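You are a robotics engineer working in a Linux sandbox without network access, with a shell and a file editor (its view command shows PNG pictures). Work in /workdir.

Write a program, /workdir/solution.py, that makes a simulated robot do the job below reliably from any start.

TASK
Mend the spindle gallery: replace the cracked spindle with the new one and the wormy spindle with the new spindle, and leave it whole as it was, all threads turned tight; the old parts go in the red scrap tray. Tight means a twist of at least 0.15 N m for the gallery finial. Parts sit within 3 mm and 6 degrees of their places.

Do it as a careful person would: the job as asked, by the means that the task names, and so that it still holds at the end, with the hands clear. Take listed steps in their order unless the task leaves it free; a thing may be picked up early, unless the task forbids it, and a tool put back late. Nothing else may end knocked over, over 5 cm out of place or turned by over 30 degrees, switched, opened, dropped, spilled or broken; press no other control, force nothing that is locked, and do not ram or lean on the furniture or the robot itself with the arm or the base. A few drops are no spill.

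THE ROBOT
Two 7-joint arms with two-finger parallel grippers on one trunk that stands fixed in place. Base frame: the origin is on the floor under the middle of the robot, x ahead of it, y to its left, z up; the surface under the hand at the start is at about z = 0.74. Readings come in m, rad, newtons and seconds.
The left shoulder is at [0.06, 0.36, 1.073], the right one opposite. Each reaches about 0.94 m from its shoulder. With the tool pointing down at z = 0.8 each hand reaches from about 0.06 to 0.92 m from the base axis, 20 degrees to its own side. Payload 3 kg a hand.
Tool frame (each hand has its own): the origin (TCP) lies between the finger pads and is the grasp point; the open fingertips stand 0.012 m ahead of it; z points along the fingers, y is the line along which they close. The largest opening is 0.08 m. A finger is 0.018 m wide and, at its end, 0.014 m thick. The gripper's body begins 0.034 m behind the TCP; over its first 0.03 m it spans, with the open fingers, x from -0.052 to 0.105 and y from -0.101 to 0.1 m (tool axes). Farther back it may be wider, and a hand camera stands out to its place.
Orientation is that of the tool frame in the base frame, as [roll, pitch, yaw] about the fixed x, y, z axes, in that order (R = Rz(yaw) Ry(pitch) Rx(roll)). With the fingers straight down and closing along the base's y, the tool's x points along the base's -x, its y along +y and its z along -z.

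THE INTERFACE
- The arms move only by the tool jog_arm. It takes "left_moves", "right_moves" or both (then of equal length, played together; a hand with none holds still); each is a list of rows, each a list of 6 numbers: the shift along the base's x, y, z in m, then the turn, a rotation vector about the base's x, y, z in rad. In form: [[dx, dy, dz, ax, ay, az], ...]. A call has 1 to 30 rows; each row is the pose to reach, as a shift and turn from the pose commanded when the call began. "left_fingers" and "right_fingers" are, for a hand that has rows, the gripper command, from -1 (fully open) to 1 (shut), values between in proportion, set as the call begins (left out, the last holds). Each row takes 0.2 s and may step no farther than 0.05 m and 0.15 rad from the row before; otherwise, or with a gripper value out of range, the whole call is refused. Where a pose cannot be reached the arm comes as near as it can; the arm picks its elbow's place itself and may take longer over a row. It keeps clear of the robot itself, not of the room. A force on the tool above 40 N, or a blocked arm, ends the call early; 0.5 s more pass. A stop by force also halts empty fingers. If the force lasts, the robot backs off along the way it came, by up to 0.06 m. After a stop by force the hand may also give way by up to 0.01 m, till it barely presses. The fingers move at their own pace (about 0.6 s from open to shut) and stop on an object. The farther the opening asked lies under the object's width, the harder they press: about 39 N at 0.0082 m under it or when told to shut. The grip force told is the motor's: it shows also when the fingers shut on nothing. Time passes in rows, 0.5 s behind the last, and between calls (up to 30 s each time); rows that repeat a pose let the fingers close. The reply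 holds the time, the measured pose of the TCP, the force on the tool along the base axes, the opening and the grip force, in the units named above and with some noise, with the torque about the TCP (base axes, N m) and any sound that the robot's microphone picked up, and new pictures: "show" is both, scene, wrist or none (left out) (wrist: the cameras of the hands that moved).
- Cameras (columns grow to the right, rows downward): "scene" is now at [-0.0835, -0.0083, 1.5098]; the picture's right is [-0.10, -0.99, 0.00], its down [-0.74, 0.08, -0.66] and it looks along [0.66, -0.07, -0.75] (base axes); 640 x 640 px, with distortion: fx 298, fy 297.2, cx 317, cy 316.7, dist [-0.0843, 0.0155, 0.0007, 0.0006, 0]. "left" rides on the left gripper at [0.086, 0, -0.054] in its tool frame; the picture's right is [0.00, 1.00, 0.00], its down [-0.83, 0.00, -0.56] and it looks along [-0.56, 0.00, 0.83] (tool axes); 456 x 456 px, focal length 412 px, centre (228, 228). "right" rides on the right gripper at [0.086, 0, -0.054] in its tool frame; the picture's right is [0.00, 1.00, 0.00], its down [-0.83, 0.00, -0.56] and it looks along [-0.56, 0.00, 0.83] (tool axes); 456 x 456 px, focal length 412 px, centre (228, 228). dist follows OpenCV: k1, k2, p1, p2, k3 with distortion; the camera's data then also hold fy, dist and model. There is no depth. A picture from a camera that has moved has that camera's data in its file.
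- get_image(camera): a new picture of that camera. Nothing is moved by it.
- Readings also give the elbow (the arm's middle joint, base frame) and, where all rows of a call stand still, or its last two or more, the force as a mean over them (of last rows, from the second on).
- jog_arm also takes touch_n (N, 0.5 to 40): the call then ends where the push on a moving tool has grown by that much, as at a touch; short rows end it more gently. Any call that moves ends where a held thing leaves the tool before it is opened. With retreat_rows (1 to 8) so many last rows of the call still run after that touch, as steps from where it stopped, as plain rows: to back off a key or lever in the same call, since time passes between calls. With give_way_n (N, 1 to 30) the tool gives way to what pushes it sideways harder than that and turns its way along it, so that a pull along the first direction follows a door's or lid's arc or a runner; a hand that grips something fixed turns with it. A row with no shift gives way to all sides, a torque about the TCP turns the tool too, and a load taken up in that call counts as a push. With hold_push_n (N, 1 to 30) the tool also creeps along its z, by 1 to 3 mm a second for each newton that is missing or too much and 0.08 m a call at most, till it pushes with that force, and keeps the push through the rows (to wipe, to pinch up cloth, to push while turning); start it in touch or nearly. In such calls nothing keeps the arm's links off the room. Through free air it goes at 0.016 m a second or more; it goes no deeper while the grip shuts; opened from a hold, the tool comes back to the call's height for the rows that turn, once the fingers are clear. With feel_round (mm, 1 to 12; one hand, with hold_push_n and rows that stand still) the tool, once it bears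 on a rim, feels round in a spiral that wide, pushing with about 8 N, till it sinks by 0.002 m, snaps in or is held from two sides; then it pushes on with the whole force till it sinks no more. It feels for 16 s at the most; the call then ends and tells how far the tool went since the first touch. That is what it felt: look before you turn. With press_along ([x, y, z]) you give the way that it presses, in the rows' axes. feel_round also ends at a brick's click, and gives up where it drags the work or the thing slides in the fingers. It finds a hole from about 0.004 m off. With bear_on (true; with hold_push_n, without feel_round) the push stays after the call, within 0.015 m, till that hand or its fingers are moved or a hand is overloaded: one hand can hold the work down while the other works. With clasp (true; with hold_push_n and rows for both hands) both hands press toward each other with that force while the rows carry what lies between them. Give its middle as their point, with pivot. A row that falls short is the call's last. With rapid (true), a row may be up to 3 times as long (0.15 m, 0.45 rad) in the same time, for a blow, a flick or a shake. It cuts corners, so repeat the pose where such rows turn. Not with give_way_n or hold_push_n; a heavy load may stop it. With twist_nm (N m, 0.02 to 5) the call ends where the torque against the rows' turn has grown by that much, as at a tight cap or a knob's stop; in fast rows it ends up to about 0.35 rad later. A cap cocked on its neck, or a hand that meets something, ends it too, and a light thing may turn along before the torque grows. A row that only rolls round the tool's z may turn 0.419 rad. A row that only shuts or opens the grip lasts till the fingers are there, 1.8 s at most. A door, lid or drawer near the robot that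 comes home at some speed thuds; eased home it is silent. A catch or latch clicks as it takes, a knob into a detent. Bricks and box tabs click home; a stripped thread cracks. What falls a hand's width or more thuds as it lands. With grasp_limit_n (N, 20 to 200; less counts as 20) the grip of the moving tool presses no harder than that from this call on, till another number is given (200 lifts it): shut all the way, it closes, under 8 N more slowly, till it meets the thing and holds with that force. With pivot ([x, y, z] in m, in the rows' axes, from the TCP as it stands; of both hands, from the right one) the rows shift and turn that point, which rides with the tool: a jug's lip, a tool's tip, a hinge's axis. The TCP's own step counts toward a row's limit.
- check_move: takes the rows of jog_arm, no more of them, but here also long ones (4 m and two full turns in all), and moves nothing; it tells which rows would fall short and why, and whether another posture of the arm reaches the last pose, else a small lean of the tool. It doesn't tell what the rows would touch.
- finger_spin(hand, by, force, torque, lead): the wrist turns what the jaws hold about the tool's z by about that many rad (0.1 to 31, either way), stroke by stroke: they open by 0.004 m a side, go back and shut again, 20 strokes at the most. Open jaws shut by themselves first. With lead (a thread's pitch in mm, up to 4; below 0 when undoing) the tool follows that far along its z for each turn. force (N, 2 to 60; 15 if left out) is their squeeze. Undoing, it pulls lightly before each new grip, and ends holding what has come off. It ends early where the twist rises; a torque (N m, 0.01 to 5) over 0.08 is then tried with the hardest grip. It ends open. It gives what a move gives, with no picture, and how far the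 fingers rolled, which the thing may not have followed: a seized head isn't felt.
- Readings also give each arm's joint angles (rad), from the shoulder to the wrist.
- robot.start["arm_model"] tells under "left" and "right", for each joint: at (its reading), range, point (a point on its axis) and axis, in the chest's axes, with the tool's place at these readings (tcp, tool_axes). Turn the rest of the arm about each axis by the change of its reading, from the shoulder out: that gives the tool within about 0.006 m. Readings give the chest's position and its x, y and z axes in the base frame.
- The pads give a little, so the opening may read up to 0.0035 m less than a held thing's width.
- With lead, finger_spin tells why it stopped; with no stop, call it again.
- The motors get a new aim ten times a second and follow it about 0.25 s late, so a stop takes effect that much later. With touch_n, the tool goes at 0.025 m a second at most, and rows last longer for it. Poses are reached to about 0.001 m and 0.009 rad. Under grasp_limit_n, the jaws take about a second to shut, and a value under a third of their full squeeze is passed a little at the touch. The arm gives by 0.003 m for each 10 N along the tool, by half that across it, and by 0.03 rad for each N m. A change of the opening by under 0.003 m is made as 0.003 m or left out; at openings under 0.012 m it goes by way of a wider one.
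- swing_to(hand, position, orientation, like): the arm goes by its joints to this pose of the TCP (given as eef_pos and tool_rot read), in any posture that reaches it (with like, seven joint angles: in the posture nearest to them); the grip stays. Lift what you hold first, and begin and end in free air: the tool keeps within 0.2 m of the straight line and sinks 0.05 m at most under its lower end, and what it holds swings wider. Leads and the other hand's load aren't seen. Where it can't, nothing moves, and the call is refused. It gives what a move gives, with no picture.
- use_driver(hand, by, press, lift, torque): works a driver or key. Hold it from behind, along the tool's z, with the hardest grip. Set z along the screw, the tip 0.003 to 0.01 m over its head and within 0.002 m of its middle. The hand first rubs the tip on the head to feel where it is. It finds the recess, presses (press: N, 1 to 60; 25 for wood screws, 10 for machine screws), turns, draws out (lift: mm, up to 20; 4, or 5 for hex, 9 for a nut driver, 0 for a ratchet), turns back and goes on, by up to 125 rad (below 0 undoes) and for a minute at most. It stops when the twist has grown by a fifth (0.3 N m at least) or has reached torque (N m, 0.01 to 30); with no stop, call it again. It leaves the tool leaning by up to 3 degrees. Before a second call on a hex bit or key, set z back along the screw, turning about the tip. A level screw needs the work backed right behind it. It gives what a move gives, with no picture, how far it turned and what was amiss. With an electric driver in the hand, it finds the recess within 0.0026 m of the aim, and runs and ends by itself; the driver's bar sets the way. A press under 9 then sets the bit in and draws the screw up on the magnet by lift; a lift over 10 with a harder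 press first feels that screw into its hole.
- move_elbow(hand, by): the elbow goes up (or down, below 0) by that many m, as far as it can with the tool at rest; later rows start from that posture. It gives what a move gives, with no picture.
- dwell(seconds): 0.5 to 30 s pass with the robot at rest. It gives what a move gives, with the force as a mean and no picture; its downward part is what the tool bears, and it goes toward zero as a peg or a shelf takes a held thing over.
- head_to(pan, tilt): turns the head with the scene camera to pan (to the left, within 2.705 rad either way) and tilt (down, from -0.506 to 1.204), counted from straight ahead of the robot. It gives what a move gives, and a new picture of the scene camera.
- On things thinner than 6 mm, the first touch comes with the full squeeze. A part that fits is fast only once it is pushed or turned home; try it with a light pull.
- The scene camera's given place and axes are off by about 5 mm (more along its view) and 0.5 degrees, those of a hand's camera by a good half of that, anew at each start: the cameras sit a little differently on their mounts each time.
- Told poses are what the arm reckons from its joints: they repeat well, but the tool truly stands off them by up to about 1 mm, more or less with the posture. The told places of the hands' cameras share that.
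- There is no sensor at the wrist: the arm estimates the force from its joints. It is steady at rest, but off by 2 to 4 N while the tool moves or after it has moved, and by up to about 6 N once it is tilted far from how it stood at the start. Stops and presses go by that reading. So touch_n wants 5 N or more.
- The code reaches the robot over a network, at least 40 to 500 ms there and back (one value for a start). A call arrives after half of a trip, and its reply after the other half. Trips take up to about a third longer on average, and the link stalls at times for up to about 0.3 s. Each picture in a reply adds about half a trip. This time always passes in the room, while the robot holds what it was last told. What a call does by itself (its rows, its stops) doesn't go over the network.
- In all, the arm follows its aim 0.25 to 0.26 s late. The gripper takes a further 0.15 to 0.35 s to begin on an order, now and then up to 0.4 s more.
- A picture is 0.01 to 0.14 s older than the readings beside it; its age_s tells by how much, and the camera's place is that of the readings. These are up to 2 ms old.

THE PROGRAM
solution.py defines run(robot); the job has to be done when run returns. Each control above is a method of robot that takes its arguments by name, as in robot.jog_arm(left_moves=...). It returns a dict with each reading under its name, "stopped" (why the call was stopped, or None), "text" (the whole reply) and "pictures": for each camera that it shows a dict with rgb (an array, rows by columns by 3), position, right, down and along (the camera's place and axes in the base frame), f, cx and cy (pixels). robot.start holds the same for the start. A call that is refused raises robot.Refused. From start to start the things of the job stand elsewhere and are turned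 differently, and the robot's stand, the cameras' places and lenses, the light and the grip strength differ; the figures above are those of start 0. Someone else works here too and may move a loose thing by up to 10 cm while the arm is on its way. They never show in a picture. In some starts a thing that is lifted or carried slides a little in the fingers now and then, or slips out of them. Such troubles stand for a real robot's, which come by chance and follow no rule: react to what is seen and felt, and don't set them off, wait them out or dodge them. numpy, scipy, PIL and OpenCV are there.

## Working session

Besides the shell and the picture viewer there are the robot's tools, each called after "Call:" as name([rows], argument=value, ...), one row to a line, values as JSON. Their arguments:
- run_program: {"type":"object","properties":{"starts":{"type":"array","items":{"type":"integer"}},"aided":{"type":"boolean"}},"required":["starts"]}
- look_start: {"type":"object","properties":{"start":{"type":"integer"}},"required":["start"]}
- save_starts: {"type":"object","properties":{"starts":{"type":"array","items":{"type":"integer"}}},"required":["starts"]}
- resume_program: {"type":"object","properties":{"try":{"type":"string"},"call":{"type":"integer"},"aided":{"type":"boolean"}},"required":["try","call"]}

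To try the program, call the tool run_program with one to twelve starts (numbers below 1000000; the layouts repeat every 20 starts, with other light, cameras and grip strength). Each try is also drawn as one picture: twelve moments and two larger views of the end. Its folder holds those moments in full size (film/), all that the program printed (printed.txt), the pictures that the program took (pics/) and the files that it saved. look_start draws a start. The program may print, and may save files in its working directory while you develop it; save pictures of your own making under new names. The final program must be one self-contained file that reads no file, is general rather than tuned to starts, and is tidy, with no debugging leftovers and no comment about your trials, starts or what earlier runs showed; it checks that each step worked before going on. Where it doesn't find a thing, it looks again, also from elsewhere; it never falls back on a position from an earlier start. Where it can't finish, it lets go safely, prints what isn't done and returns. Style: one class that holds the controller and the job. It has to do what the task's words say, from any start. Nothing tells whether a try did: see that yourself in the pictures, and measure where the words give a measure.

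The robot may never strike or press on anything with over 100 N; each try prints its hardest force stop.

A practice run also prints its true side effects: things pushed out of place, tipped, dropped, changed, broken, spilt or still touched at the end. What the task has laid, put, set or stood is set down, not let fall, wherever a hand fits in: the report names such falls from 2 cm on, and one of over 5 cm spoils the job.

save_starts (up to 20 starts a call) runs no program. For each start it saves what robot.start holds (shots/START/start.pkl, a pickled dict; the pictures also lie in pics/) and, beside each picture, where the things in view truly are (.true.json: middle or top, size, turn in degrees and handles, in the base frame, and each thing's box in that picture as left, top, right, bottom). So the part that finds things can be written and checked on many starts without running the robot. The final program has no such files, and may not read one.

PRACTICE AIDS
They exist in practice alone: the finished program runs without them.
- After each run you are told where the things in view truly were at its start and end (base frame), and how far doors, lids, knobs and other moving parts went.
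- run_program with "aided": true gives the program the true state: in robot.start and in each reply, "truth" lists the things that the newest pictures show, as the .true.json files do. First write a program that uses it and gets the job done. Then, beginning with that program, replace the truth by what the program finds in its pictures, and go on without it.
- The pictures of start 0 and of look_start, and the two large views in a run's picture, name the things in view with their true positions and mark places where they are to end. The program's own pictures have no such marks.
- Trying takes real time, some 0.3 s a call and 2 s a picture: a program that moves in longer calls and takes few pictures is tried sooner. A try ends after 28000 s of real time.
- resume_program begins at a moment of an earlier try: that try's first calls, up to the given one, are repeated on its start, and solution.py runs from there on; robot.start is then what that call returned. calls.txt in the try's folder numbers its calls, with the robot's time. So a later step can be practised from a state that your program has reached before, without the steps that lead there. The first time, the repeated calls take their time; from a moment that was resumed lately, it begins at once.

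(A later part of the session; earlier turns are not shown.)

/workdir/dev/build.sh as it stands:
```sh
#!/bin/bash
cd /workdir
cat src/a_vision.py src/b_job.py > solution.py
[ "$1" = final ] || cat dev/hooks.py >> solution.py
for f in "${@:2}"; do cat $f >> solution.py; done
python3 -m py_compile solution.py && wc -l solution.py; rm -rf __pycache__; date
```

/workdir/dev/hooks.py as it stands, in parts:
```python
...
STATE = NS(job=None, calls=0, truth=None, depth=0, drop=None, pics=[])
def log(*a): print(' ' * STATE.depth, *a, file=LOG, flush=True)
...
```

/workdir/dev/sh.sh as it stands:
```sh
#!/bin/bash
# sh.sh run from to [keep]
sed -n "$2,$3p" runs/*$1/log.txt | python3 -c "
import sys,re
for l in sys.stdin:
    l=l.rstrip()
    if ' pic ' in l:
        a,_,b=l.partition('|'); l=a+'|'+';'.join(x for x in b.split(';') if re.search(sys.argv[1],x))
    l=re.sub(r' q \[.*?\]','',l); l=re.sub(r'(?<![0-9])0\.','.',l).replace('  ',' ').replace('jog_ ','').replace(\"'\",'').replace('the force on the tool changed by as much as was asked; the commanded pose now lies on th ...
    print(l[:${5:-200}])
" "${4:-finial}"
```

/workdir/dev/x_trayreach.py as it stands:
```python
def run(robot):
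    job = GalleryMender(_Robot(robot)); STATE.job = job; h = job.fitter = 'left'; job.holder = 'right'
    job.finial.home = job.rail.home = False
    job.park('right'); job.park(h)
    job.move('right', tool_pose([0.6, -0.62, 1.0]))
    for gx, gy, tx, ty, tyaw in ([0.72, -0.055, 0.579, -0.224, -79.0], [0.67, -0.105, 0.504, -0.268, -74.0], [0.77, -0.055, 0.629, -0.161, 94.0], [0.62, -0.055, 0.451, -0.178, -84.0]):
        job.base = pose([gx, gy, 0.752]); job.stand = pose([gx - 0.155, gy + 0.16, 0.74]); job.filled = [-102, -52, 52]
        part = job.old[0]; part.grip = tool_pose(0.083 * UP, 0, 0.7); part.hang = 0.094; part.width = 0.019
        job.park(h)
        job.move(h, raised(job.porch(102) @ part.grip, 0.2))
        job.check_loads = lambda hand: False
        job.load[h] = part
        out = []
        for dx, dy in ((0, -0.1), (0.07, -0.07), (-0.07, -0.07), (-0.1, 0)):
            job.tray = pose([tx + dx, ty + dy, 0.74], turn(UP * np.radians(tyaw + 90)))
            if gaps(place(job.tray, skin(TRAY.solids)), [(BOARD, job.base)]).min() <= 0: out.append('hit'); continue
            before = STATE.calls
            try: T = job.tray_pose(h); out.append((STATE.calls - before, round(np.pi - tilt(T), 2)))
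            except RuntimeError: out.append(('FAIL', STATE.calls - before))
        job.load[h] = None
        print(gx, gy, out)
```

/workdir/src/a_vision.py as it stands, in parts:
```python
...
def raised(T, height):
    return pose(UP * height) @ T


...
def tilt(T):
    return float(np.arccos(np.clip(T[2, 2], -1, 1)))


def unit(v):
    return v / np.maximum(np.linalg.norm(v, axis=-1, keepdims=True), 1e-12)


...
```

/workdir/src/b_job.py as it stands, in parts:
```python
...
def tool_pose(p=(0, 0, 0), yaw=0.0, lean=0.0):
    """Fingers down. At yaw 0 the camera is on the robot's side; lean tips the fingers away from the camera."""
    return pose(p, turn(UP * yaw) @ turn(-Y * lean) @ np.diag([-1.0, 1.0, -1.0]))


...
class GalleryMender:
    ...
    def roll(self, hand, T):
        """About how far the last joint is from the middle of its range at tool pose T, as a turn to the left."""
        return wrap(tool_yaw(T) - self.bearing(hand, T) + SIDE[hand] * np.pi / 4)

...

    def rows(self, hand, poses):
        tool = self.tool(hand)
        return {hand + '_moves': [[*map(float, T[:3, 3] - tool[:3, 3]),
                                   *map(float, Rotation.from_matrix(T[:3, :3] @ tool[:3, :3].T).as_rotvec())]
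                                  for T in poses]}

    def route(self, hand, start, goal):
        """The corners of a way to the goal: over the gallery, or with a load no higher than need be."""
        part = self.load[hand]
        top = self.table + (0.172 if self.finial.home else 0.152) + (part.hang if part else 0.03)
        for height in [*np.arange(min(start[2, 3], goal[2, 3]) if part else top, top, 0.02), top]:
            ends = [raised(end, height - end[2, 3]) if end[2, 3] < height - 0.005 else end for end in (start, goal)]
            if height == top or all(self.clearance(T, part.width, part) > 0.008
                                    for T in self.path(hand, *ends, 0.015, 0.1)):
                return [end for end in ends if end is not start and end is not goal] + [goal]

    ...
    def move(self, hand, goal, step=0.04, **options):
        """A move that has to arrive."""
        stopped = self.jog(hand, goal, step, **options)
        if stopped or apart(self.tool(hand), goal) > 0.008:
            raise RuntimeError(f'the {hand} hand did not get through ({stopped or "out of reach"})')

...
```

```bash
cd /workdir && grep " check " runs/039_start12/log.txt | sed -E 's/^ *#[0-9]+ //' | cut -c1-200 | awk 'NR%9==1' | head -32; python3 - <<'EOF'
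import glob,re,numpy as np
# how the tray was moved in natural runs
n=0
for r in sorted(glob.glob('/workdir/runs/0[0-3]*_start*/log.txt')):
    t=re.findall(r'red scrap tray (\[.*?\])',open(r).read())
    if len(t)<5: continue
    n+=1; a,b=np.array(eval(t[0])),np.array(eval(t[-1]))
    if np.linalg.norm(a-b)>0.008: print(r[14:-8],a,(b-a).round(3))
print(n)
EOF
```

```text
check left hand would fall short: row 6, 7 (row 6: joint 2, 7 at its end (1 is at the shoulder); short by 0.016 m and 1.169 rad; another posture of the arm reaches the last pose)
check left hand would fall short: row 5, 6, 7 (row 5: joint 7 at its end (1 is at the shoulder); short by 0.017 m and 1.344 rad; another posture of the arm reaches the last pose)
check left hand would fall short: row 5, 6, 7 (row 5: joint 7 at its end (1 is at the shoulder); short by 0.013 m and 1.082 rad; another posture of the arm reaches the last pose)
check left hand would fall short: row 5, 6 (row 5: joint 2, 7 at its end (1 is at the shoulder); short by 0.02 m and 1.309 rad; another posture of the arm reaches the last pose)
check left hand would fall short: row 5, 6, 7 (row 5: joint 2, 7 at its end (1 is at the shoulder); short by 0.017 m and 1.326 rad; another posture of the arm reaches the last pose)
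check left hand would fall short: row 5, 6, 7 (row 5: joint 7 at its end (1 is at the shoulder); short by 0.012 m and 1.082 rad; another posture of the arm reaches the last pose)
check left hand would fall short: row 5, 6, 7 (row 5: joint 7 at its end (1 is at the shoulder); short by 0.015 m and 1.187 rad; another posture of the arm reaches the last pose)
check left hand would fall short: row 5, 6, 7 (row 5: joint 2, 7 at its end (1 is at the shoulder); short by 0.019 m and 1.449 rad; another posture of the arm reaches the last pose)
check left hand would fall short: row 6, 7, 8 (row 6: joint 2, 7 at its end (1 is at the shoulder); short by 0.012 m and 1.134 rad; another posture of the arm reaches the last pose)
check left hand would fall short: row 5, 6 (row 5: joint 2, 7 at its end (1 is at the shoulder); short by 0.019 m and 1.414 rad; another posture of the arm reaches the last pose)
check left hand would fall short: row 6, 7 (row 6: joint 2, 7 at its end (1 is at the shoulder); short by 0.014 m and 1.222 rad; another posture of the arm reaches the last pose)
check left hand would fall short: row 5, 6, 7 (row 5: joint 2, 7 at its end (1 is at the shoulder); short by 0.021 m and 1.518 rad; another posture of the arm reaches the last pose)
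check left hand would fall short: row 6, 7, 8 (row 6: joint 7 at its end (1 is at the shoulder); short by 0.01 m and 0.89 rad; another posture of the arm reaches the last pose)
check left hand would fall short: row 5, 6, 7 (row 5: joint 7 at its end (1 is at the shoulder); short by 0.017 m and 1.309 rad; another posture of the arm reaches the last pose)
check left hand would fall short: row 5, 6, 7 (row 5: joint 2, 7 at its end (1 is at the shoulder); short by 0.02 m and 1.501 rad; another posture of the arm reaches the last pose)
check left hand would fall short: row 6, 7 (row 6: joint 7 at its end (1 is at the shoulder); short by 0.008 m and 0.803 rad; another posture of the arm reaches the last pose)
check left hand would fall short: row 5, 6, 7 (row 5: joint 2, 7 at its end (1 is at the shoulder); short by 0.019 m and 1.588 rad; another posture of the arm reaches the last pose)
check left hand would fall short: row 6, 7, 8 (row 6: joint 7 at its end (1 is at the shoulder); short by 0.011 m and 0.995 rad; another posture of the arm reaches the last pose)
check left hand would fall short: row 6, 7, 8 (row 6: joint 7 at its end (1 is at the shoulder); short by 0.009 m and 0.942 rad; another posture of the arm reaches the last pose)
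check left hand would fall short: row 6, 7 (row 6: joint 2, 7 at its end (1 is at the shoulder); short by 0.015 m and 1.274 rad; another posture of the arm reaches the last pose)
check left hand would fall short: row 5, 6, 7 (row 5: joint 2, 7 at its end (1 is at the shoulder); short by 0.017 m and 1.414 rad; another posture of the arm reaches the last pose)
check left hand would fall short: row 5, 6, 7 (row 5: joint 2, 7 at its end (1 is at the shoulder); short by 0.02 m and 1.623 rad; another posture of the arm reaches the last pose)
check left hand would fall short: row 5, 6, 7 (row 5: joint 2, 7 at its end (1 is at the shoulder); short by 0.019 m and 1.641 rad; another posture of the arm reaches the last pose)
check left hand would fall short: row 5, 6, 7 (row 5: joint 2, 7 at its end (1 is at the shoulder); short by 0.021 m and 1.658 rad; another posture of the arm reaches the last pose)
check left hand would fall short: row 5, 6, 7 (row 5: joint 2, 7 at its end (1 is at the shoulder); short by 0.018 m and 1.588 rad; another posture of the arm reaches the last pose)
check left hand would fall short: row 5, 6, 7 (row 5: joint 2, 7 at its end (1 is at the shoulder); short by 0.019 m and 1.623 rad; another posture of the arm reaches the last pose)
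check left hand would fall short: row 5, 6, 7 (row 5: joint 7 at its end (1 is at the shoulder); short by 0.012 m and 1.012 rad; another posture of the arm reaches the last pose)
check left hand would fall short: row 6, 7 (row 6: joint 2, 7 at its end (1 is at the shoulder); short by 0.012 m and 1.012 rad; another posture of the arm reaches the last pose)
018_start63 [ 0.495 -0.081  0.757] [-0.01   0.001  0.   ]
018_start67 [ 0.506 -0.134  0.757] [-0.013 -0.002  0.   ]
019_start63 [ 0.495 -0.081  0.757] [-0.048 -0.056  0.   ]
019_start67 [ 0.506 -0.134  0.757] [-0.011  0.     0.   ]
020_start64 [ 0.47  -0.081  0.757] [-0.012 -0.001  0.   ]
022_start61 [ 0.512 -0.159  0.757] [-0.009 -0.002  0.   ]
022_start64 [ 0.47  -0.081  0.757] [-0.01  -0.001  0.   ]
022_start67 [ 0.506 -0.134  0.757] [-0.021  0.002  0.   ]
022_start71 [ 0.503 -0.184  0.757] [ 0.001 -0.034  0.   ]
023_start51 [ 0.503 -0.184  0.757] [-0.006 -0.013  0.   ]
032_start65 [ 0.629 -0.161  0.757] [ 0.013 -0.034  0.015]
158
```

```bash
cd /workdir && grep -E "#(150|167|199|201|206) " runs/038_start129/log.txt | sed -E "s/F \[.*q/q/" | cut -c1-200; python3 - <<'EOF'
import pickle
S=pickle.load(open('/workdir/shots/0/start.pkl','rb'))
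print(S['arm_model']['left']['range'])
EOF
cat dev/fk.py | head -50
```

```text
       #150 440.1s jog_ l n17  -> [0.5035, -0.2244, 1.0288] [3.138, -0.147, -3.14] q [1.0, 0.7, -0.2, 1.1, 0.3, 1.4, 0.8]
     #167 467.7s jog_ l n5  -> [0.622, 0.0171, 0.8844] [-3.141, 0.7, 3.141] q [1.3, 0.7, -0.8, 2.1, -0.4, -0.1, 1.2]
      #199 492.9s jog_ l n21  -> [0.5456, -0.2108, 0.8292] [3.121, -0.55, 0.753] q [1.0, 1.0, -0.0, 1.2, -0.6, 1.1, -1.1]
       #201 496.9s jog_ l n4 {'touch_n': 6} -> [0.5454, -0.2118, 0.7799] [3.13, -0.548, 0.742] q [1.0, 1.1, -0.0, 1.1, -0.6, 1.1, -1.1]
       #206 506.2s jog_ l n20  -> [0.5013, -0.2272, 1.0287] [3.14, -0.153, -3.138] q [1.0, 0.7, -0.1, 1.1, 0.2, 1.4, 0.8]
[[-2.86234, 2.86234], [-1.72788, 1.72788], [-2.86234, 2.86234], [0.10472, 3.03687], [-2.86234, 2.86234], [-0.57596, 3.12414], [-3.64774, 2.07694]]
import pickle, numpy as np, re, sys, glob
from scipy.spatial.transform import Rotation as R
S = pickle.load(open('shots/0/start.pkl', 'rb'))
def fk(hand, q):
    m = S['arm_model'][hand]; P = [np.array(p) for p in m['point']] + [np.array(m['tcp'])]; A = [np.array(a) for a in m['axis']]
    for i in range(7):
        r = R.from_rotvec(A[i] * (q[i] - m['at'][i]))
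        for j in range(i + 1, 8): P[j] = P[i] + r.apply(P[j] - P[i])
        for j in range(i + 1, 7): A[j] = r.apply(A[j])
    return np.array(P) + S['chest position']
if __name__ == '__main__':
    print('ranges', np.round(S['arm_model']['right']['range'], 2).tolist())
    for f in sorted(glob.glob(sys.argv[1] + '/log.txt')):
        t = open(f).read(); t0 = t[:t.index('> scrap_spindle')]
        q = eval(re.findall(r'jog_ r .* q (\[.*?\])', t0)[-1]); P = fk('right', q)
        print(f[5:16], 'R', q, 'elbow', P[3].round(2), 'wrist', P[5].round(2), 'meets', t.count('meet the other arm'))
    print(fk('left', [0.6, 1.1, 0.7, 1.1, -1.1, 1.6, -0.7]).round(2)[[3, 5, 7]].tolist())
```

```bash
cd /workdir && python3 - <<'EOF'
p='src/b_job.py'; s=open(p).read()
old=s[s.index("    def rows(self, hand, poses):"):s.index("    def route(self, hand, start, goal):")]
new='''    def rows(self, hand, poses):
        """The poses as shifts and turns from the tool's pose; the turns run on past half a circle."""
        tool, rows, last = self.tool(hand), [], np.zeros(3)
        for T in poses:
            way = Rotation.from_matrix(T[:3, :3] @ tool[:3, :3].T).as_rotvec()
            last = min(way, way - 2 * np.pi * unit(way), key=lambda option: np.linalg.norm(option - last))
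            rows.append([*map(float, T[:3, 3] - tool[:3, 3]), *map(float, last)])
        return {hand + '_moves': rows}

'''
open(p,'w').write(s.replace(old,new))
p='dev/x_trayreach.py'; s=open(p).read()
s=s.replace("for dx, dy in ((0, -0.1), (0.07, -0.07), (-0.07, -0.07), (-0.1, 0)):","for dx, dy in ((0, 0), (0, -0.14), (0, -0.1)):")
s=s.replace("out.append((STATE.calls - before, round(np.pi - tilt(T), 2)))","out.append((STATE.calls - before, round(np.pi - tilt(T), 2), round(job.roll(h, T), 2)))")
s=s.replace("        job.load[h] = None\n","""        try:
            job.move(h, raised(T, 0.2)); out.append(np.round(job.now['left_joint angles'], 1).tolist())
            job.move(h, tool_pose(T[:3, 3] + [-0.07, 0.05, 0.27])); out.append(np.round(job.now['left_joint angles'], 1).tolist())
        except RuntimeError as e: out.append(str(e))
        job.load[h] = None
""").replace("[0.6, -0.62, 1.0]","[0.45, -0.75, 1.0]")
open(p,'w').write(s)
EOF
dev/build.sh dev dev/x_trayreach.py
```

```text
1874 solution.py
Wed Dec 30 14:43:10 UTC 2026
```

Call:
run_program(starts=[12], aided=true)

```text
start 12: the program ran to its end; ended at 115 s after 40 calls; force stops 0; side effects: none; picture: runs/040_start12/film.png
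truly, at the start (base frame, m): spindle middle [0.515, 0.085, 0.808], turned -90.0 degrees; spindle middle [0.67, -0.053, 0.818], turned -90.0 degrees; spindle middle [0.515, 0.025, 0.808], turned -90.0 degrees; spindle middle [0.67, -0.207, 0.818], turned -90.0 degrees; top rail middle [0.67, -0.105, 0.869], turned -90.0 degrees; gallery finial middle [0.67, -0.105, 0.891], turned -90.0 degrees; cracked spindle middle [0.67, -0.003, 0.818], turned -90.0 degrees; wormy spindle middle [0.67, -0.157, 0.818], turned -90.0 degrees; scrap tray top [0.504, -0.268, 0.744], turned -74.0 degrees; red tape gun middle [0.614, 0.334, 0.769], turned 10.0 degrees; red scrap tray middle [0.504, -0.268, 0.757], turned -74.0 degrees; gallery base middle [0.67, -0.105, 0.817], turned -90.0 degrees; spindle gallery leaflet middle [0.859, -0.079, 0.873], turned -91.0 degrees
truly, at the end (base frame, m): spindle middle [0.515, 0.085, 0.808], turned -90.0 degrees; spindle middle [0.67, -0.053, 0.818], turned -90.0 degrees; spindle middle [0.515, 0.025, 0.808], turned -90.0 degrees; spindle middle [0.67, -0.207, 0.818], turned -90.0 degrees; top rail middle [0.67, -0.105, 0.869], turned -90.0 degrees; gallery finial middle [0.67, -0.105, 0.891], turned -90.0 degrees; cracked spindle middle [0.67, -0.003, 0.818], turned -90.0 degrees; wormy spindle middle [0.67, -0.157, 0.818], turned -90.0 degrees; scrap tray top [0.504, -0.268, 0.744], turned -74.0 degrees; red scrap tray middle [0.504, -0.268, 0.757], turned -74.0 degrees; gallery base middle [0.67, -0.105, 0.817], turned -90.0 degrees
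truly, parts that move: brown carton right bottom flap turns from 90 (shut) to 0 (open) degrees: -0 at the start, -0 to -0 on the way, -0 at the end; brown carton back bottom flap turns from 90 (shut) to 0 (open) degrees: 0 at the start, 0 to 0 on the way, 0 at the end; brown carton right wall turns from 90 (shut) to 0 (open) degrees: 2 at the start, 2 to 2 on the way, 2 at the end; brown carton back wall turns from 90 (shut) to 0 (open) degrees: 178 at the start, 178 to 178 on the way, 178 at the end
0.72 -0.055 [(1, 0.55, np.float64(-2.08)), (1, 0.55, np.float64(-1.99)), (1, 0.55, np.float64(-2.0)), [0.7, 0.9, 0.4, 1.2, -0.8, 0.7, -2.3], [0.9, 0.8, 0.1, 0.9, -0.0, 1.4, 1.0]]
0.67 -0.105 [(1, 0.55, np.float64(-1.88)), (1, 0.55, np.float64(-1.79)), (1, 0.55, np.float64(-1.81)), [0.7, 0.9, 0.6, 1.1, -1.0, 0.9, -2.1], [0.9, 0.8, 0.3, 0.9, -0.2, 1.4, 1.2]]
0.77 -0.055 [(1, 0.55, np.float64(-0.73)), (1, 0.55, np.float64(-2.19)), (1, 0.55, np.float64(-2.22)), [0.5, 0.8, 0.5, 1.4, -0.7, 0.6, -2.6], [0.9, 0.7, 0.0, 1.2, -0.0, 1.3, 0.9]]
0.62 -0.055 [(1, 0.55, np.float64(0.05)), (1, 0.55, np.float64(2.67)), (1, 0.55, np.float64(2.66)), [0.5, 0.7, 0.5, 1.4, 0.3, 1.0, 1.6], [0.7, 0.4, 0.5, 1.6, -0.2, 1.2, 1.2]]
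```

```bash
cd /workdir && cp src/b_job.py dev/b_job_v27.py && dev/build.sh dev
```

```text
1848 solution.py
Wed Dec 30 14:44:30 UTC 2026
```

Call:
run_program(starts=[135,136,138,142,145,149,152,155], aided=true)

```text
start 135: the program ran to its end; ended at 1189 s after 400 calls; force stops 0; side effects: none; picture: runs/041_start135/film.png
truly, at the start (base frame, m): spindle middle [0.565, 0.135, 0.808], turned -90.0 degrees; spindle middle [0.72, -0.003, 0.818], turned -90.0 degrees; spindle middle [0.565, 0.075, 0.808], turned -90.0 degrees; spindle middle [0.72, -0.157, 0.818], turned -90.0 degrees; top rail middle [0.72, -0.055, 0.869], turned -90.0 degrees; gallery finial middle [0.72, -0.055, 0.891], turned -90.0 degrees; cracked spindle middle [0.72, 0.047, 0.818], turned -90.0 degrees; wormy spindle middle [0.72, -0.107, 0.818], turned -90.0 degrees; scrap tray top [0.558, -0.238, 0.744], turned -90.0 degrees; red scrap tray middle [0.558, -0.238, 0.757], turned -90.0 degrees; red tape gun middle [0.664, 0.384, 0.769], turned 10.0 degrees; gallery base middle [0.72, -0.055, 0.817], turned -90.0 degrees
truly, at the end (base frame, m): spindle middle [0.72, -0.108, 0.818], turned -91.0 degrees; spindle middle [0.72, -0.004, 0.818], turned -92.0 degrees; spindle middle [0.72, 0.046, 0.818], turned -92.0 degrees; spindle middle [0.72, -0.158, 0.818], turned -90.0 degrees; top rail middle [0.721, -0.056, 0.869], turned -90.0 degrees; gallery finial middle [0.72, -0.056, 0.891], turned 147.0 degrees; cracked spindle middle [0.544, -0.207, 0.754], turned -29.0 degrees; wormy spindle middle [0.551, -0.25, 0.754], turned -30.0 degrees; scrap tray top [0.558, -0.238, 0.744], turned -90.0 degrees; red scrap tray middle [0.558, -0.238,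 0.757], turned -90.0 degrees; brown carton right bottom flap middle [0.543, 0.605, 0.745], turned to -0.0 degrees (shut 90.0, open 0.0); red tape gun middle [0.664, 0.384, 0.769], turned 10.0 degrees; brown carton back bottom flap middle [0.539, 0.635, 0.751], turned to 0.0 degrees (shut 90.0, open 0.0)
truly, parts that move: brown carton back bottom flap turns from 90 (shut) to 0 (open) degrees: 0 at the start, 0 to 0 on the way, 0 at the end; brown carton right bottom flap turns from 90 (shut) to 0 (open) degrees: -0 at the start, -0 to -0 on the way, -0 at the end
The gallery is mended.

start 136: the program ran to its end; ended at 986 s after 369 calls; force stops 0; side effects: none; picture: runs/041_start136/film.png
truly, at the start (base frame, m): spindle middle [0.515, 0.135, 0.808], turned -90.0 degrees; spindle middle [0.67, -0.003, 0.818], turned -90.0 degrees; spindle middle [0.515, 0.075, 0.808], turned -90.0 degrees; spindle middle [0.67, -0.157, 0.818], turned -90.0 degrees; top rail middle [0.67, -0.055, 0.869], turned -90.0 degrees; gallery finial middle [0.67, -0.055, 0.891], turned -90.0 degrees; cracked spindle middle [0.67, 0.047, 0.818], turned -90.0 degrees; wormy spindle middle [0.67, -0.107, 0.818], turned -90.0 degrees; scrap tray top [0.51, -0.176, 0.744], turned -90.0 degrees; gallery base middle [0.67, -0.055, 0.817], turned -90.0 degrees; red tape gun middle [0.614, 0.384, 0.769], turned 10.0 degrees; red scrap tray middle [0.51, -0.176, 0.757], turned -90.0 degrees
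truly, at the end (base frame, m): spindle middle [0.669, -0.106, 0.818], turned -94.0 degrees; spindle middle [0.67, -0.002, 0.818], turned -92.0 degrees; spindle middle [0.67, 0.048, 0.818], turned -87.0 degrees; spindle middle [0.67, -0.156, 0.818], turned -80.0 degrees; top rail middle [0.67, -0.054, 0.869], turned -90.0 degrees; gallery finial middle [0.67, -0.054, 0.891], turned 46.0 degrees; cracked spindle middle [0.496, -0.168, 0.754], turned -36.0 degrees; wormy spindle middle [0.543, -0.187, 0.754], turned 154.0 degrees; scrap tray top [0.51, -0.176, 0.744], turned -90.0 degrees; red tape gun middle [0.614, 0.384, 0.769], turned 10.0 degrees; brown carton back bottom flap middle [0.488, 0.635, 0.751], turned to 0.0 degrees (shut 90.0, open 0.0); red scrap tray middle [0.51, -0.176, 0.757], turned -90.0 degrees; brown carton back wall middle [0.58, 0.635, 0.751], turned to 178.0 degrees (shut 90.0, open 0.0)
truly, parts that move: brown carton right bottom flap turns from 90 (shut) to 0 (open) degrees: -0 at the start, -0 to -0 on the way, -0 at the end; brown carton back bottom flap turns from 90 (shut) to 0 (open) degrees: 0 at the start, 0 to 0 on the way, 0 at the end; brown carton back wall turns from 90 (shut) to 0 (open) degrees: 178 at the start, 178 to 178 on the way, 178 at the end
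The gallery is mended.

start 138: the program ran to its end; ended at 1003 s after 376 calls; force stops 0; side effects: none; picture: runs/041_start138/film.png
truly, at the start (base frame, m): spindle middle [0.515, 0.135, 0.808], turned -90.0 degrees; spindle middle [0.67, -0.003, 0.818], turned -90.0 degrees; spindle middle [0.515, 0.075, 0.808], turned -90.0 degrees; spindle middle [0.67, -0.157, 0.818], turned -90.0 degrees; top rail middle [0.67, -0.055, 0.869], turned -90.0 degrees; gallery finial middle [0.67, -0.055, 0.891], turned -90.0 degrees; cracked spindle middle [0.67, 0.047, 0.818], turned -90.0 degrees; wormy spindle middle [0.67, -0.107, 0.818], turned -90.0 degrees; scrap tray top [0.501, -0.204, 0.744], turned -83.0 degrees; red scrap tray middle [0.501, -0.204, 0.757], turned -83.0 degrees; gallery base middle [0.67, -0.055, 0.817], turned -90.0 degrees
truly, at the end (base frame, m): spindle middle [0.67, -0.106, 0.818], turned -95.0 degrees; spindle middle [0.669, -0.001, 0.818], turned -92.0 degrees; spindle middle [0.67, 0.048, 0.818], turned -89.0 degrees; spindle middle [0.669, -0.156, 0.818], turned -94.0 degrees; top rail middle [0.67, -0.053, 0.869], turned -90.0 degrees; gallery finial middle [0.67, -0.054, 0.891], turned 150.0 degrees; cracked spindle middle [0.499, -0.221, 0.754], turned 53.0 degrees; wormy spindle middle [0.497, -0.184, 0.754], turned 53.0 degrees; scrap tray top [0.501, -0.204, 0.744], turned -83.0 degrees; red tape gun middle [0.614, 0.384, 0.769], turned 10.0 degrees; brown carton right bottom flap middle [0.492, 0.605, 0.745], turned to -0.0 degrees (shut 90.0, open 0.0); red scrap tray middle [0.501, -0.204, 0.757], turned -83.0 degrees; brown carton back bottom flap middle [0.488, 0.635, 0.751], turned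 to 0.0 degrees (shut 90.0, open 0.0); brown carton right wall middle [0.58, 0.605, 0.745], turned to 2.0 degrees (shut 90.0, open 0.0); brown carton back wall middle [0.58, 0.635, 0.751], turned to 178.0 degrees (shut 90.0, open 0.0)
truly, parts that move: brown carton right bottom flap turns from 90 (shut) to 0 (open) degrees: -0 at the start, -0 to -0 on the way, -0 at the end; brown carton back bottom flap turns from 90 (shut) to 0 (open) degrees: 0 at the start, 0 to 0 on the way, 0 at the end; brown carton right wall turns from 90 (shut) to 0 (open) degrees: 2 at the start, 2 to 2 on the way, 2 at the end; brown carton back wall turns from 90 (shut) to 0 (open) degrees: 178 at the start, 178 to 178 on the way, 178 at the end
The gallery is mended.

start 142: the program ran to its end; ended at 989 s after 356 calls; force stops 0; side effects: none; picture: runs/041_start142/film.png
truly, at the start (base frame, m): spindle middle [0.565, 0.085, 0.808], turned -90.0 degrees; spindle middle [0.72, -0.053, 0.818], turned -90.0 degrees; spindle middle [0.565, 0.025, 0.808], turned -90.0 degrees; spindle middle [0.72, -0.207, 0.818], turned -90.0 degrees; top rail middle [0.72, -0.105, 0.869], turned -90.0 degrees; gallery finial middle [0.72, -0.105, 0.891], turned -90.0 degrees; cracked spindle middle [0.72, -0.003, 0.818], turned -90.0 degrees; wormy spindle middle [0.72, -0.157, 0.818], turned -90.0 degrees; scrap tray top [0.557, -0.152, 0.744], turned 167.0 degrees; red scrap tray middle [0.557, -0.152, 0.757], turned 167.0 degrees; red tape gun middle [0.664, 0.334, 0.769], turned 10.0 degrees; gallery base middle [0.72, -0.105, 0.817], turned -90.0 degrees
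truly, at the end (base frame, m): spindle middle [0.719, -0.156, 0.818], turned -89.0 degrees; spindle middle [0.719, -0.052, 0.818], turned -90.0 degrees; spindle middle [0.719, -0.002, 0.818], turned -90.0 degrees; spindle middle [0.719, -0.207, 0.818], turned -93.0 degrees; top rail middle [0.72, -0.104, 0.869], turned -90.0 degrees; gallery finial middle [0.719, -0.104, 0.891], turned 139.0 degrees; cracked spindle middle [0.536, -0.152, 0.754], turned 123.0 degrees; wormy spindle middle [0.596, -0.163, 0.754], turned 137.0 degrees; scrap tray top [0.557, -0.152, 0.744], turned 167.0 degrees; brown carton right bottom flap middle [0.543, 0.555, 0.745], turned to -0.0 degrees (shut 90.0, open 0.0); brown carton back bottom flap middle [0.539, 0.585, 0.751], turned to 0.0 degrees (shut 90.0, open 0.0); red tape gun middle [0.664, 0.334, 0.769], turned 10.0 degrees; brown carton back wall middle [0.63, 0.585, 0.751], turned to 178.0 degrees (shut 90.0, open 0.0)
truly, parts that move: brown carton right bottom flap turns from 90 (shut) to 0 (open) degrees: -0 at the start, -0 to -0 on the way, -0 at the end; brown carton back bottom flap turns from 90 (shut) to 0 (open) degrees: 0 at the start, 0 to 0 on the way, 0 at the end; brown carton back wall turns from 90 (shut) to 0 (open) degrees: 178 at the start, 178 to 178 on the way, 178 at the end
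The gallery is mended.

start 145: the program ran to its end; ended at 1172 s after 453 calls; force stops 0; side effects: none; picture: runs/041_start145/film.png
truly, at the start (base frame, m): spindle middle [0.615, 0.135, 0.808], turned -90.0 degrees; spindle middle [0.77, -0.003, 0.818], turned -90.0 degrees; spindle middle [0.615, 0.075, 0.808], turned -90.0 degrees; spindle middle [0.77, -0.157, 0.818], turned -90.0 degrees; top rail middle [0.77, -0.055, 0.869], turned -90.0 degrees; gallery finial middle [0.77, -0.055, 0.891], turned -90.0 degrees; cracked spindle middle [0.77, 0.047, 0.818], turned -90.0 degrees; wormy spindle middle [0.77, -0.107, 0.818], turned -90.0 degrees; scrap tray top [0.629, -0.161, 0.744], turned 94.0 degrees; red scrap tray middle [0.629, -0.161, 0.757], turned 94.0 degrees; red tape gun middle [0.714, 0.384, 0.769], turned 10.0 degrees
truly, at the end (base frame, m): spindle middle [0.769, -0.108, 0.818], turned -99.0 degrees; spindle middle [0.769, -0.003, 0.818], turned -93.0 degrees; spindle middle [0.769, 0.046, 0.818], turned -74.0 degrees; spindle middle [0.769, -0.157, 0.818], turned -98.0 degrees; top rail middle [0.77, -0.055, 0.869], turned -90.0 degrees; gallery finial middle [0.77, -0.056, 0.891], turned 59.0 degrees; cracked spindle middle [0.615, -0.141, 0.754], turned 141.0 degrees; wormy spindle middle [0.625, -0.182, 0.754], turned -30.0 degrees; scrap tray top [0.629, -0.161, 0.744], turned 94.0 degrees; brown carton right bottom flap middle [0.593, 0.605, 0.745], turned to -0.0 degrees (shut 90.0, open 0.0); brown carton back bottom flap middle [0.589, 0.635, 0.751], turned to 0.0 degrees (shut 90.0, open 0.0)
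truly, parts that move: brown carton right bottom flap turns from 90 (shut) to 0 (open) degrees: -0 at the start, -0 to -0 on the way, -0 at the end; brown carton back bottom flap turns from 90 (shut) to 0 (open) degrees: 0 at the start, 0 to 0 on the way, 0 at the end
Setback: the finial is not where it was measured.
The top rail slipped out of the right hand; it will be picked up again.
Setback: the top rail slipped out of the right hand.
The gallery is mended.

start 149: the program ran to its end; ended at 1144 s after 460 calls; force stops 0; side effects: none; picture: runs/041_start149/film.png
truly, at the start (base frame, m): spindle middle [0.565, 0.135, 0.808], turned -90.0 degrees; spindle middle [0.72, -0.003, 0.818], turned -90.0 degrees; spindle middle [0.565, 0.075, 0.808], turned -90.0 degrees; spindle middle [0.72, -0.157, 0.818], turned -90.0 degrees; top rail middle [0.72, -0.055, 0.869], turned -90.0 degrees; gallery finial middle [0.72, -0.055, 0.891], turned -90.0 degrees; cracked spindle middle [0.72, 0.047, 0.818], turned -90.0 degrees; wormy spindle middle [0.72, -0.107, 0.818], turned -90.0 degrees; scrap tray top [0.579, -0.224, 0.744], turned -79.0 degrees; red tape gun middle [0.664, 0.384, 0.769], turned 10.0 degrees; red scrap tray middle [0.579, -0.224, 0.757], turned -79.0 degrees; gallery base middle [0.72, -0.055, 0.817], turned -90.0 degrees
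truly, at the end (base frame, m): spindle middle [0.72, -0.108, 0.818], turned -86.0 degrees; spindle middle [0.721, -0.004, 0.818], turned -90.0 degrees; spindle middle [0.721, 0.046, 0.818], turned -91.0 degrees; spindle middle [0.72, -0.157, 0.818], turned -90.0 degrees; top rail middle [0.72, -0.055, 0.869], turned -90.0 degrees; gallery finial middle [0.72, -0.055, 0.891], turned -84.0 degrees; cracked spindle middle [0.572, -0.247, 0.754], turned 61.0 degrees; wormy spindle middle [0.572, -0.201, 0.754], turned 56.0 degrees; scrap tray top [0.579, -0.224, 0.744], turned -79.0 degrees; brown carton right bottom flap middle [0.542, 0.605, 0.745], turned to -0.0 degrees (shut 90.0, open 0.0); red tape gun middle [0.664, 0.384, 0.769], turned 10.0 degrees; red scrap tray middle [0.579, -0.224, 0.757], turned -79.0 degrees; brown carton back bottom flap middle [0.538, 0.635, 0.751], turned to 0.0 degrees (shut 90.0, open 0.0)
truly, parts that move: brown carton right bottom flap turns from 90 (shut) to 0 (open) degrees: -0 at the start, -0 to -0 on the way, -0 at the end; brown carton back bottom flap turns from 90 (shut) to 0 (open) degrees: 0 at the start, 0 to 0 on the way, 0 at the end
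Setback: the top rail slipped out of the right hand.
Setback: the top rail slipped out of the right hand.
The gallery is mended.

start 152: the program ran to its end; ended at 993 s after 369 calls; force stops 0; side effects: none; picture: runs/041_start152/film.png
truly, at the start (base frame, m): spindle middle [0.515, 0.085, 0.808], turned -90.0 degrees; spindle middle [0.67, -0.053, 0.818], turned -90.0 degrees; spindle middle [0.515, 0.025, 0.808], turned -90.0 degrees; spindle middle [0.67, -0.207, 0.818], turned -90.0 degrees; top rail middle [0.67, -0.105, 0.869], turned -90.0 degrees; gallery finial middle [0.67, -0.105, 0.891], turned -90.0 degrees; cracked spindle middle [0.67, -0.003, 0.818], turned -90.0 degrees; wormy spindle middle [0.67, -0.157, 0.818], turned -90.0 degrees; scrap tray top [0.503, -0.268, 0.744], turned -74.0 degrees; red scrap tray middle [0.503, -0.268, 0.757], turned -74.0 degrees; gallery base middle [0.67, -0.105, 0.817], turned -90.0 degrees; red tape gun middle [0.614, 0.334, 0.769], turned 10.0 degrees
truly, at the end (base frame, m): spindle middle [0.67, -0.156, 0.818], turned -93.0 degrees; spindle middle [0.67, -0.052, 0.818], turned -92.0 degrees; spindle middle [0.671, -0.002, 0.818], turned -91.0 degrees; spindle middle [0.67, -0.206, 0.818], turned -91.0 degrees; top rail middle [0.67, -0.104, 0.869], turned -90.0 degrees; gallery finial middle [0.67, -0.104, 0.891], turned 169.0 degrees; cracked spindle middle [0.508, -0.277, 0.754], turned 59.0 degrees; wormy spindle middle [0.489, -0.228, 0.754], turned 75.0 degrees; scrap tray top [0.504, -0.268, 0.744], turned -74.0 degrees; red scrap tray middle [0.504, -0.268, 0.757], turned -74.0 degrees; brown carton right bottom flap middle [0.493, 0.555, 0.745], turned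 to -0.0 degrees (shut 90.0, open 0.0); brown carton back bottom flap middle [0.489, 0.585, 0.751], turned to 0.0 degrees (shut 90.0, open 0.0); red tape gun middle [0.614, 0.334, 0.769], turned 10.0 degrees; brown carton back wall middle [0.58, 0.585, 0.751], turned to 178.0 degrees (shut 90.0, open 0.0)
truly, parts that move: brown carton right bottom flap turns from 90 (shut) to 0 (open) degrees: -0 at the start, -0 to -0 on the way, -0 at the end; brown carton back bottom flap turns from 90 (shut) to 0 (open) degrees: 0 at the start, 0 to 0 on the way, 0 at the end; brown carton back wall turns from 90 (shut) to 0 (open) degrees: 178 at the start, 178 to 178 on the way, 178 at the end
The gallery is mended.

start 155: the program ran to its end; ended at 1140 s after 398 calls; force stops 1, the hardest at 111 N; side effects: none; picture: runs/041_start155/film.png
truly, at the start (base frame, m): spindle middle [0.565, 0.135, 0.808], turned -90.0 degrees; spindle middle [0.72, -0.003, 0.818], turned -90.0 degrees; spindle middle [0.565, 0.075, 0.808], turned -90.0 degrees; spindle middle [0.72, -0.157, 0.818], turned -90.0 degrees; top rail middle [0.72, -0.055, 0.869], turned -90.0 degrees; gallery finial middle [0.72, -0.055, 0.891], turned -90.0 degrees; cracked spindle middle [0.72, 0.047, 0.818], turned -90.0 degrees; wormy spindle middle [0.72, -0.107, 0.818], turned -90.0 degrees; scrap tray top [0.558, -0.238, 0.744], turned -90.0 degrees; red scrap tray middle [0.558, -0.238, 0.757], turned -90.0 degrees; red tape gun middle [0.664, 0.384, 0.769], turned 10.0 degrees; gallery base middle [0.72, -0.055, 0.817], turned -90.0 degrees
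truly, at the end (base frame, m): spindle middle [0.721, -0.108, 0.818], turned -85.0 degrees; spindle middle [0.72, -0.004, 0.818], turned -97.0 degrees; spindle middle [0.721, 0.047, 0.818], turned -105.0 degrees; spindle middle [0.72, -0.158, 0.818], turned -88.0 degrees; top rail middle [0.72, -0.055, 0.869], turned -90.0 degrees; gallery finial middle [0.72, -0.056, 0.891], turned -84.0 degrees; cracked spindle middle [0.539, -0.199, 0.754], turned 146.0 degrees; wormy spindle middle [0.549, -0.253, 0.754], turned -31.0 degrees; scrap tray top [0.558, -0.238, 0.744], turned -90.0 degrees; red scrap tray middle [0.558, -0.238, 0.757], turned -90.0 degrees; brown carton right bottom flap middle [0.543, 0.605, 0.745], turned to -0.0 degrees (shut 90.0, open 0.0); red tape gun middle [0.664, 0.384, 0.769], turned 10.0 degrees; brown carton back bottom flap middle [0.539, 0.635, 0.751], turned to 0.0 degrees (shut 90.0, open 0.0)
truly, parts that move: brown carton right bottom flap turns from 90 (shut) to 0 (open) degrees: -0 at the start, -0 to -0 on the way, -0 at the end; brown carton back bottom flap turns from 90 (shut) to 0 (open) degrees: 0 at the start, 0 to 0 on the way, 0 at the end
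Setback: the top rail slipped out of the right hand.
The gallery is mended.
```

```bash
cd /workdir && n=$(grep -n "stops so far" runs/041_start155/log.txt | head -1 | cut -d: -f1); echo $n; sed -n "${n}p" runs/041_start155/log.txt | cut -c1-600; dev/sh.sh 041_start155 $((n-60)) $((n+25)) "finial|rail" 230 | grep -v "   fit"
```

```text
864
     #321 832.0s jog_ r n10 {'touch_n': 8} -> [0.7208, -0.0563, 0.8814] [-3.138, 0.005, -1.571] F [2.2, 1.2, 5.2] Tz -0.08 o 0.0338 41.9 q [0.6, 0.8, -0.2, 1.4, 0.2, 1.0, -1.2] !! stops so far: 1, the hardest at 111 N stopped in row 10 (right hand): the force on the tool passed its limit at 111 N (the readings are from after the stop); the commanded pose is now the measured one
  < load <[ .6758 -.0553 .9164] h.0 t.3> tcp in part [-.0007 -.0006 .0073] lean -.000
   #314 817.9s r n2 -> [.7182, -.0549, .9243] [-3.141, .004, -1.567] F [.6, .8, .5] Tz .09 o .0338 42.3
   #315 pic right | top rail [.719, -.054, .918] y-90 t1; finial [.6, -.057, .755] y-39 t0
  > measure_load right ns
  < load <[ .7187 -.0544 .9176] h.0 t.2> tcp in part [-.0005 -.0005 .0067] lean -.000
  > measure_base [2]
  < measure_base <[ .7204 -.057  .7524] h.1 t.0>
   #316 824.0s r n2 -> [.7203, -.0575, .8999] [-3.141, .004, -1.567] F [.4, .4, .8] Tz .07 o .0338 42.1
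   #317 825.1s r n1 -> [.7202, -.0578, .9] [3.142, -.005, -1.567] F [.6, .7, -.1] Tz .0 o .0338 41.9
   #318 826.1s r n1 -> [.7192, -.0567, .901] [3.142, -.005, -1.567] F [1.0, .2, -1.1] Tz -.08 o .0338 42.7
   #319 827.2s r n1 -> [.7202, -.0579, .8993] [3.141, -.005, -1.569] F [.5, 1.1, .0] Tz -.05 o .0338 42.5
   #320 828.3s r n1 -> [.7201, -.057, .9002] [3.142, .004, -1.567] F [.5, .6, -.7] Tz .0 o .0338 42.3
   #321 832.0s r n10 {touch_n: 8} -> [.7208, -.0563, .8814] [-3.138, .005, -1.571] F [2.2, 1.2, 5.2] Tz -.08 o .0338 41.9 !! stops so far: 1, the hardest at 111 N stopped in row 10 (right hand): the force on the tool passed its li
   #322 833.6s r n4 -> [.7191, -.0581, .9136] [-3.141, -.003, -1.562] F [1.6, .4, -3.2] Tz .08 o .0338 41.9 !! stops so far: 1, the hardest at 111 N
   #323 835.0s r n2 -> [.6748, -.0582, .9239] [3.14, -.002, -1.571] F [3.1, .9, -1.4] Tz .03 o .0338 41.8 !! stops so far: 1, the hardest at 111 N
   #324 pic right | top rail [.675, -.057, .92] y-90 t3; finial [.6, -.057, .755] y-39 t0
  > measure_load right ns
```

```bash
cd /workdir && for f in runs/0*/log.txt; do l=$(grep -m1 "stops so far" $f | sed -E 's/ -> .*!!/ !!/' | cut -c1-230); [ -n "$l" ] && echo "${f:5:13} $l"; done | tail -40
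```

```text
018_start60/l     #90 307.1s jog_ r n5 {'touch_n': 6} !! stops so far: 1, the hardest at 40 N
019_start60/l      #482 1117.1s jog_ r n13  !! stops so far: 1, the hardest at 57 N stopped in row 10 (right hand): the force on the tool passed its limit at 57 N (the readings are from after the stop); the commanded pose is now the measured on
019_start69/l      #445 1097.3s jog_ r n1  !! stops so far: 1, the hardest at 44 N stopped in row 1 (right hand): the force on the tool passed its limit at 44 N (the readings are from after the stop); the commanded pose is now the measured one
020_start68/l      #265 712.2s jog_ r n6 {'touch_n': 6} !! stops so far: 1, the hardest at 40 N stopped in row 6 (right hand): the force on the tool passed its limit at 40 N (the readings are from after the stop); the commanded pose is now the 
022_start61/l       #122 377.1s jog_ r n2 {'touch_n': 7} !! stops so far: 1, the hardest at 42 N stopped in row 1 (right hand): the force on the tool passed its limit at 42 N (the readings are from after the stop); the commanded pose is now the
022_start71/l      #549 1222.6s jog_ r n10 {'touch_n': 8} !! stops so far: 1, the hardest at 40 N stopped in row 10 (right hand): the force on the tool passed its limit at 40 N (the readings are from after the stop); the commanded pose is now t
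024_start74/l        #693 1448.5s jog_ r n7 {'touch_n': 20} !! stops so far: 1, the hardest at 40 N stopped in row 5 (right hand): the force on the tool passed its limit at 40 N (the readings are from after the stop); the commanded pose is now 
033_start63/l        #185 572.4s jog_ r n5  !! stops so far: 1, the hardest at 40 N stopped in row 3 (left hand): the force on the tool passed its limit at 40 N (the readings are from after the stop) (hand on the other arm); the commanded pose 
038_start133/     #345 928.6s fing r n0 {'by': 31, 'force': 15, 'torque': 0.3, 'lead': 1.0} !! stops so far: 1, the hardest at 40 N stopped: the force on the tool passed its limit at 40 N (the readings are from after the stop); the commanded po
041_start155/      #321 832.0s jog_ r n10 {'touch_n': 8} !! stops so far: 1, the hardest at 111 N stopped in row 10 (right hand): the force on the tool passed its limit at 111 N (the readings are from after the stop); the commanded pose is now 
```

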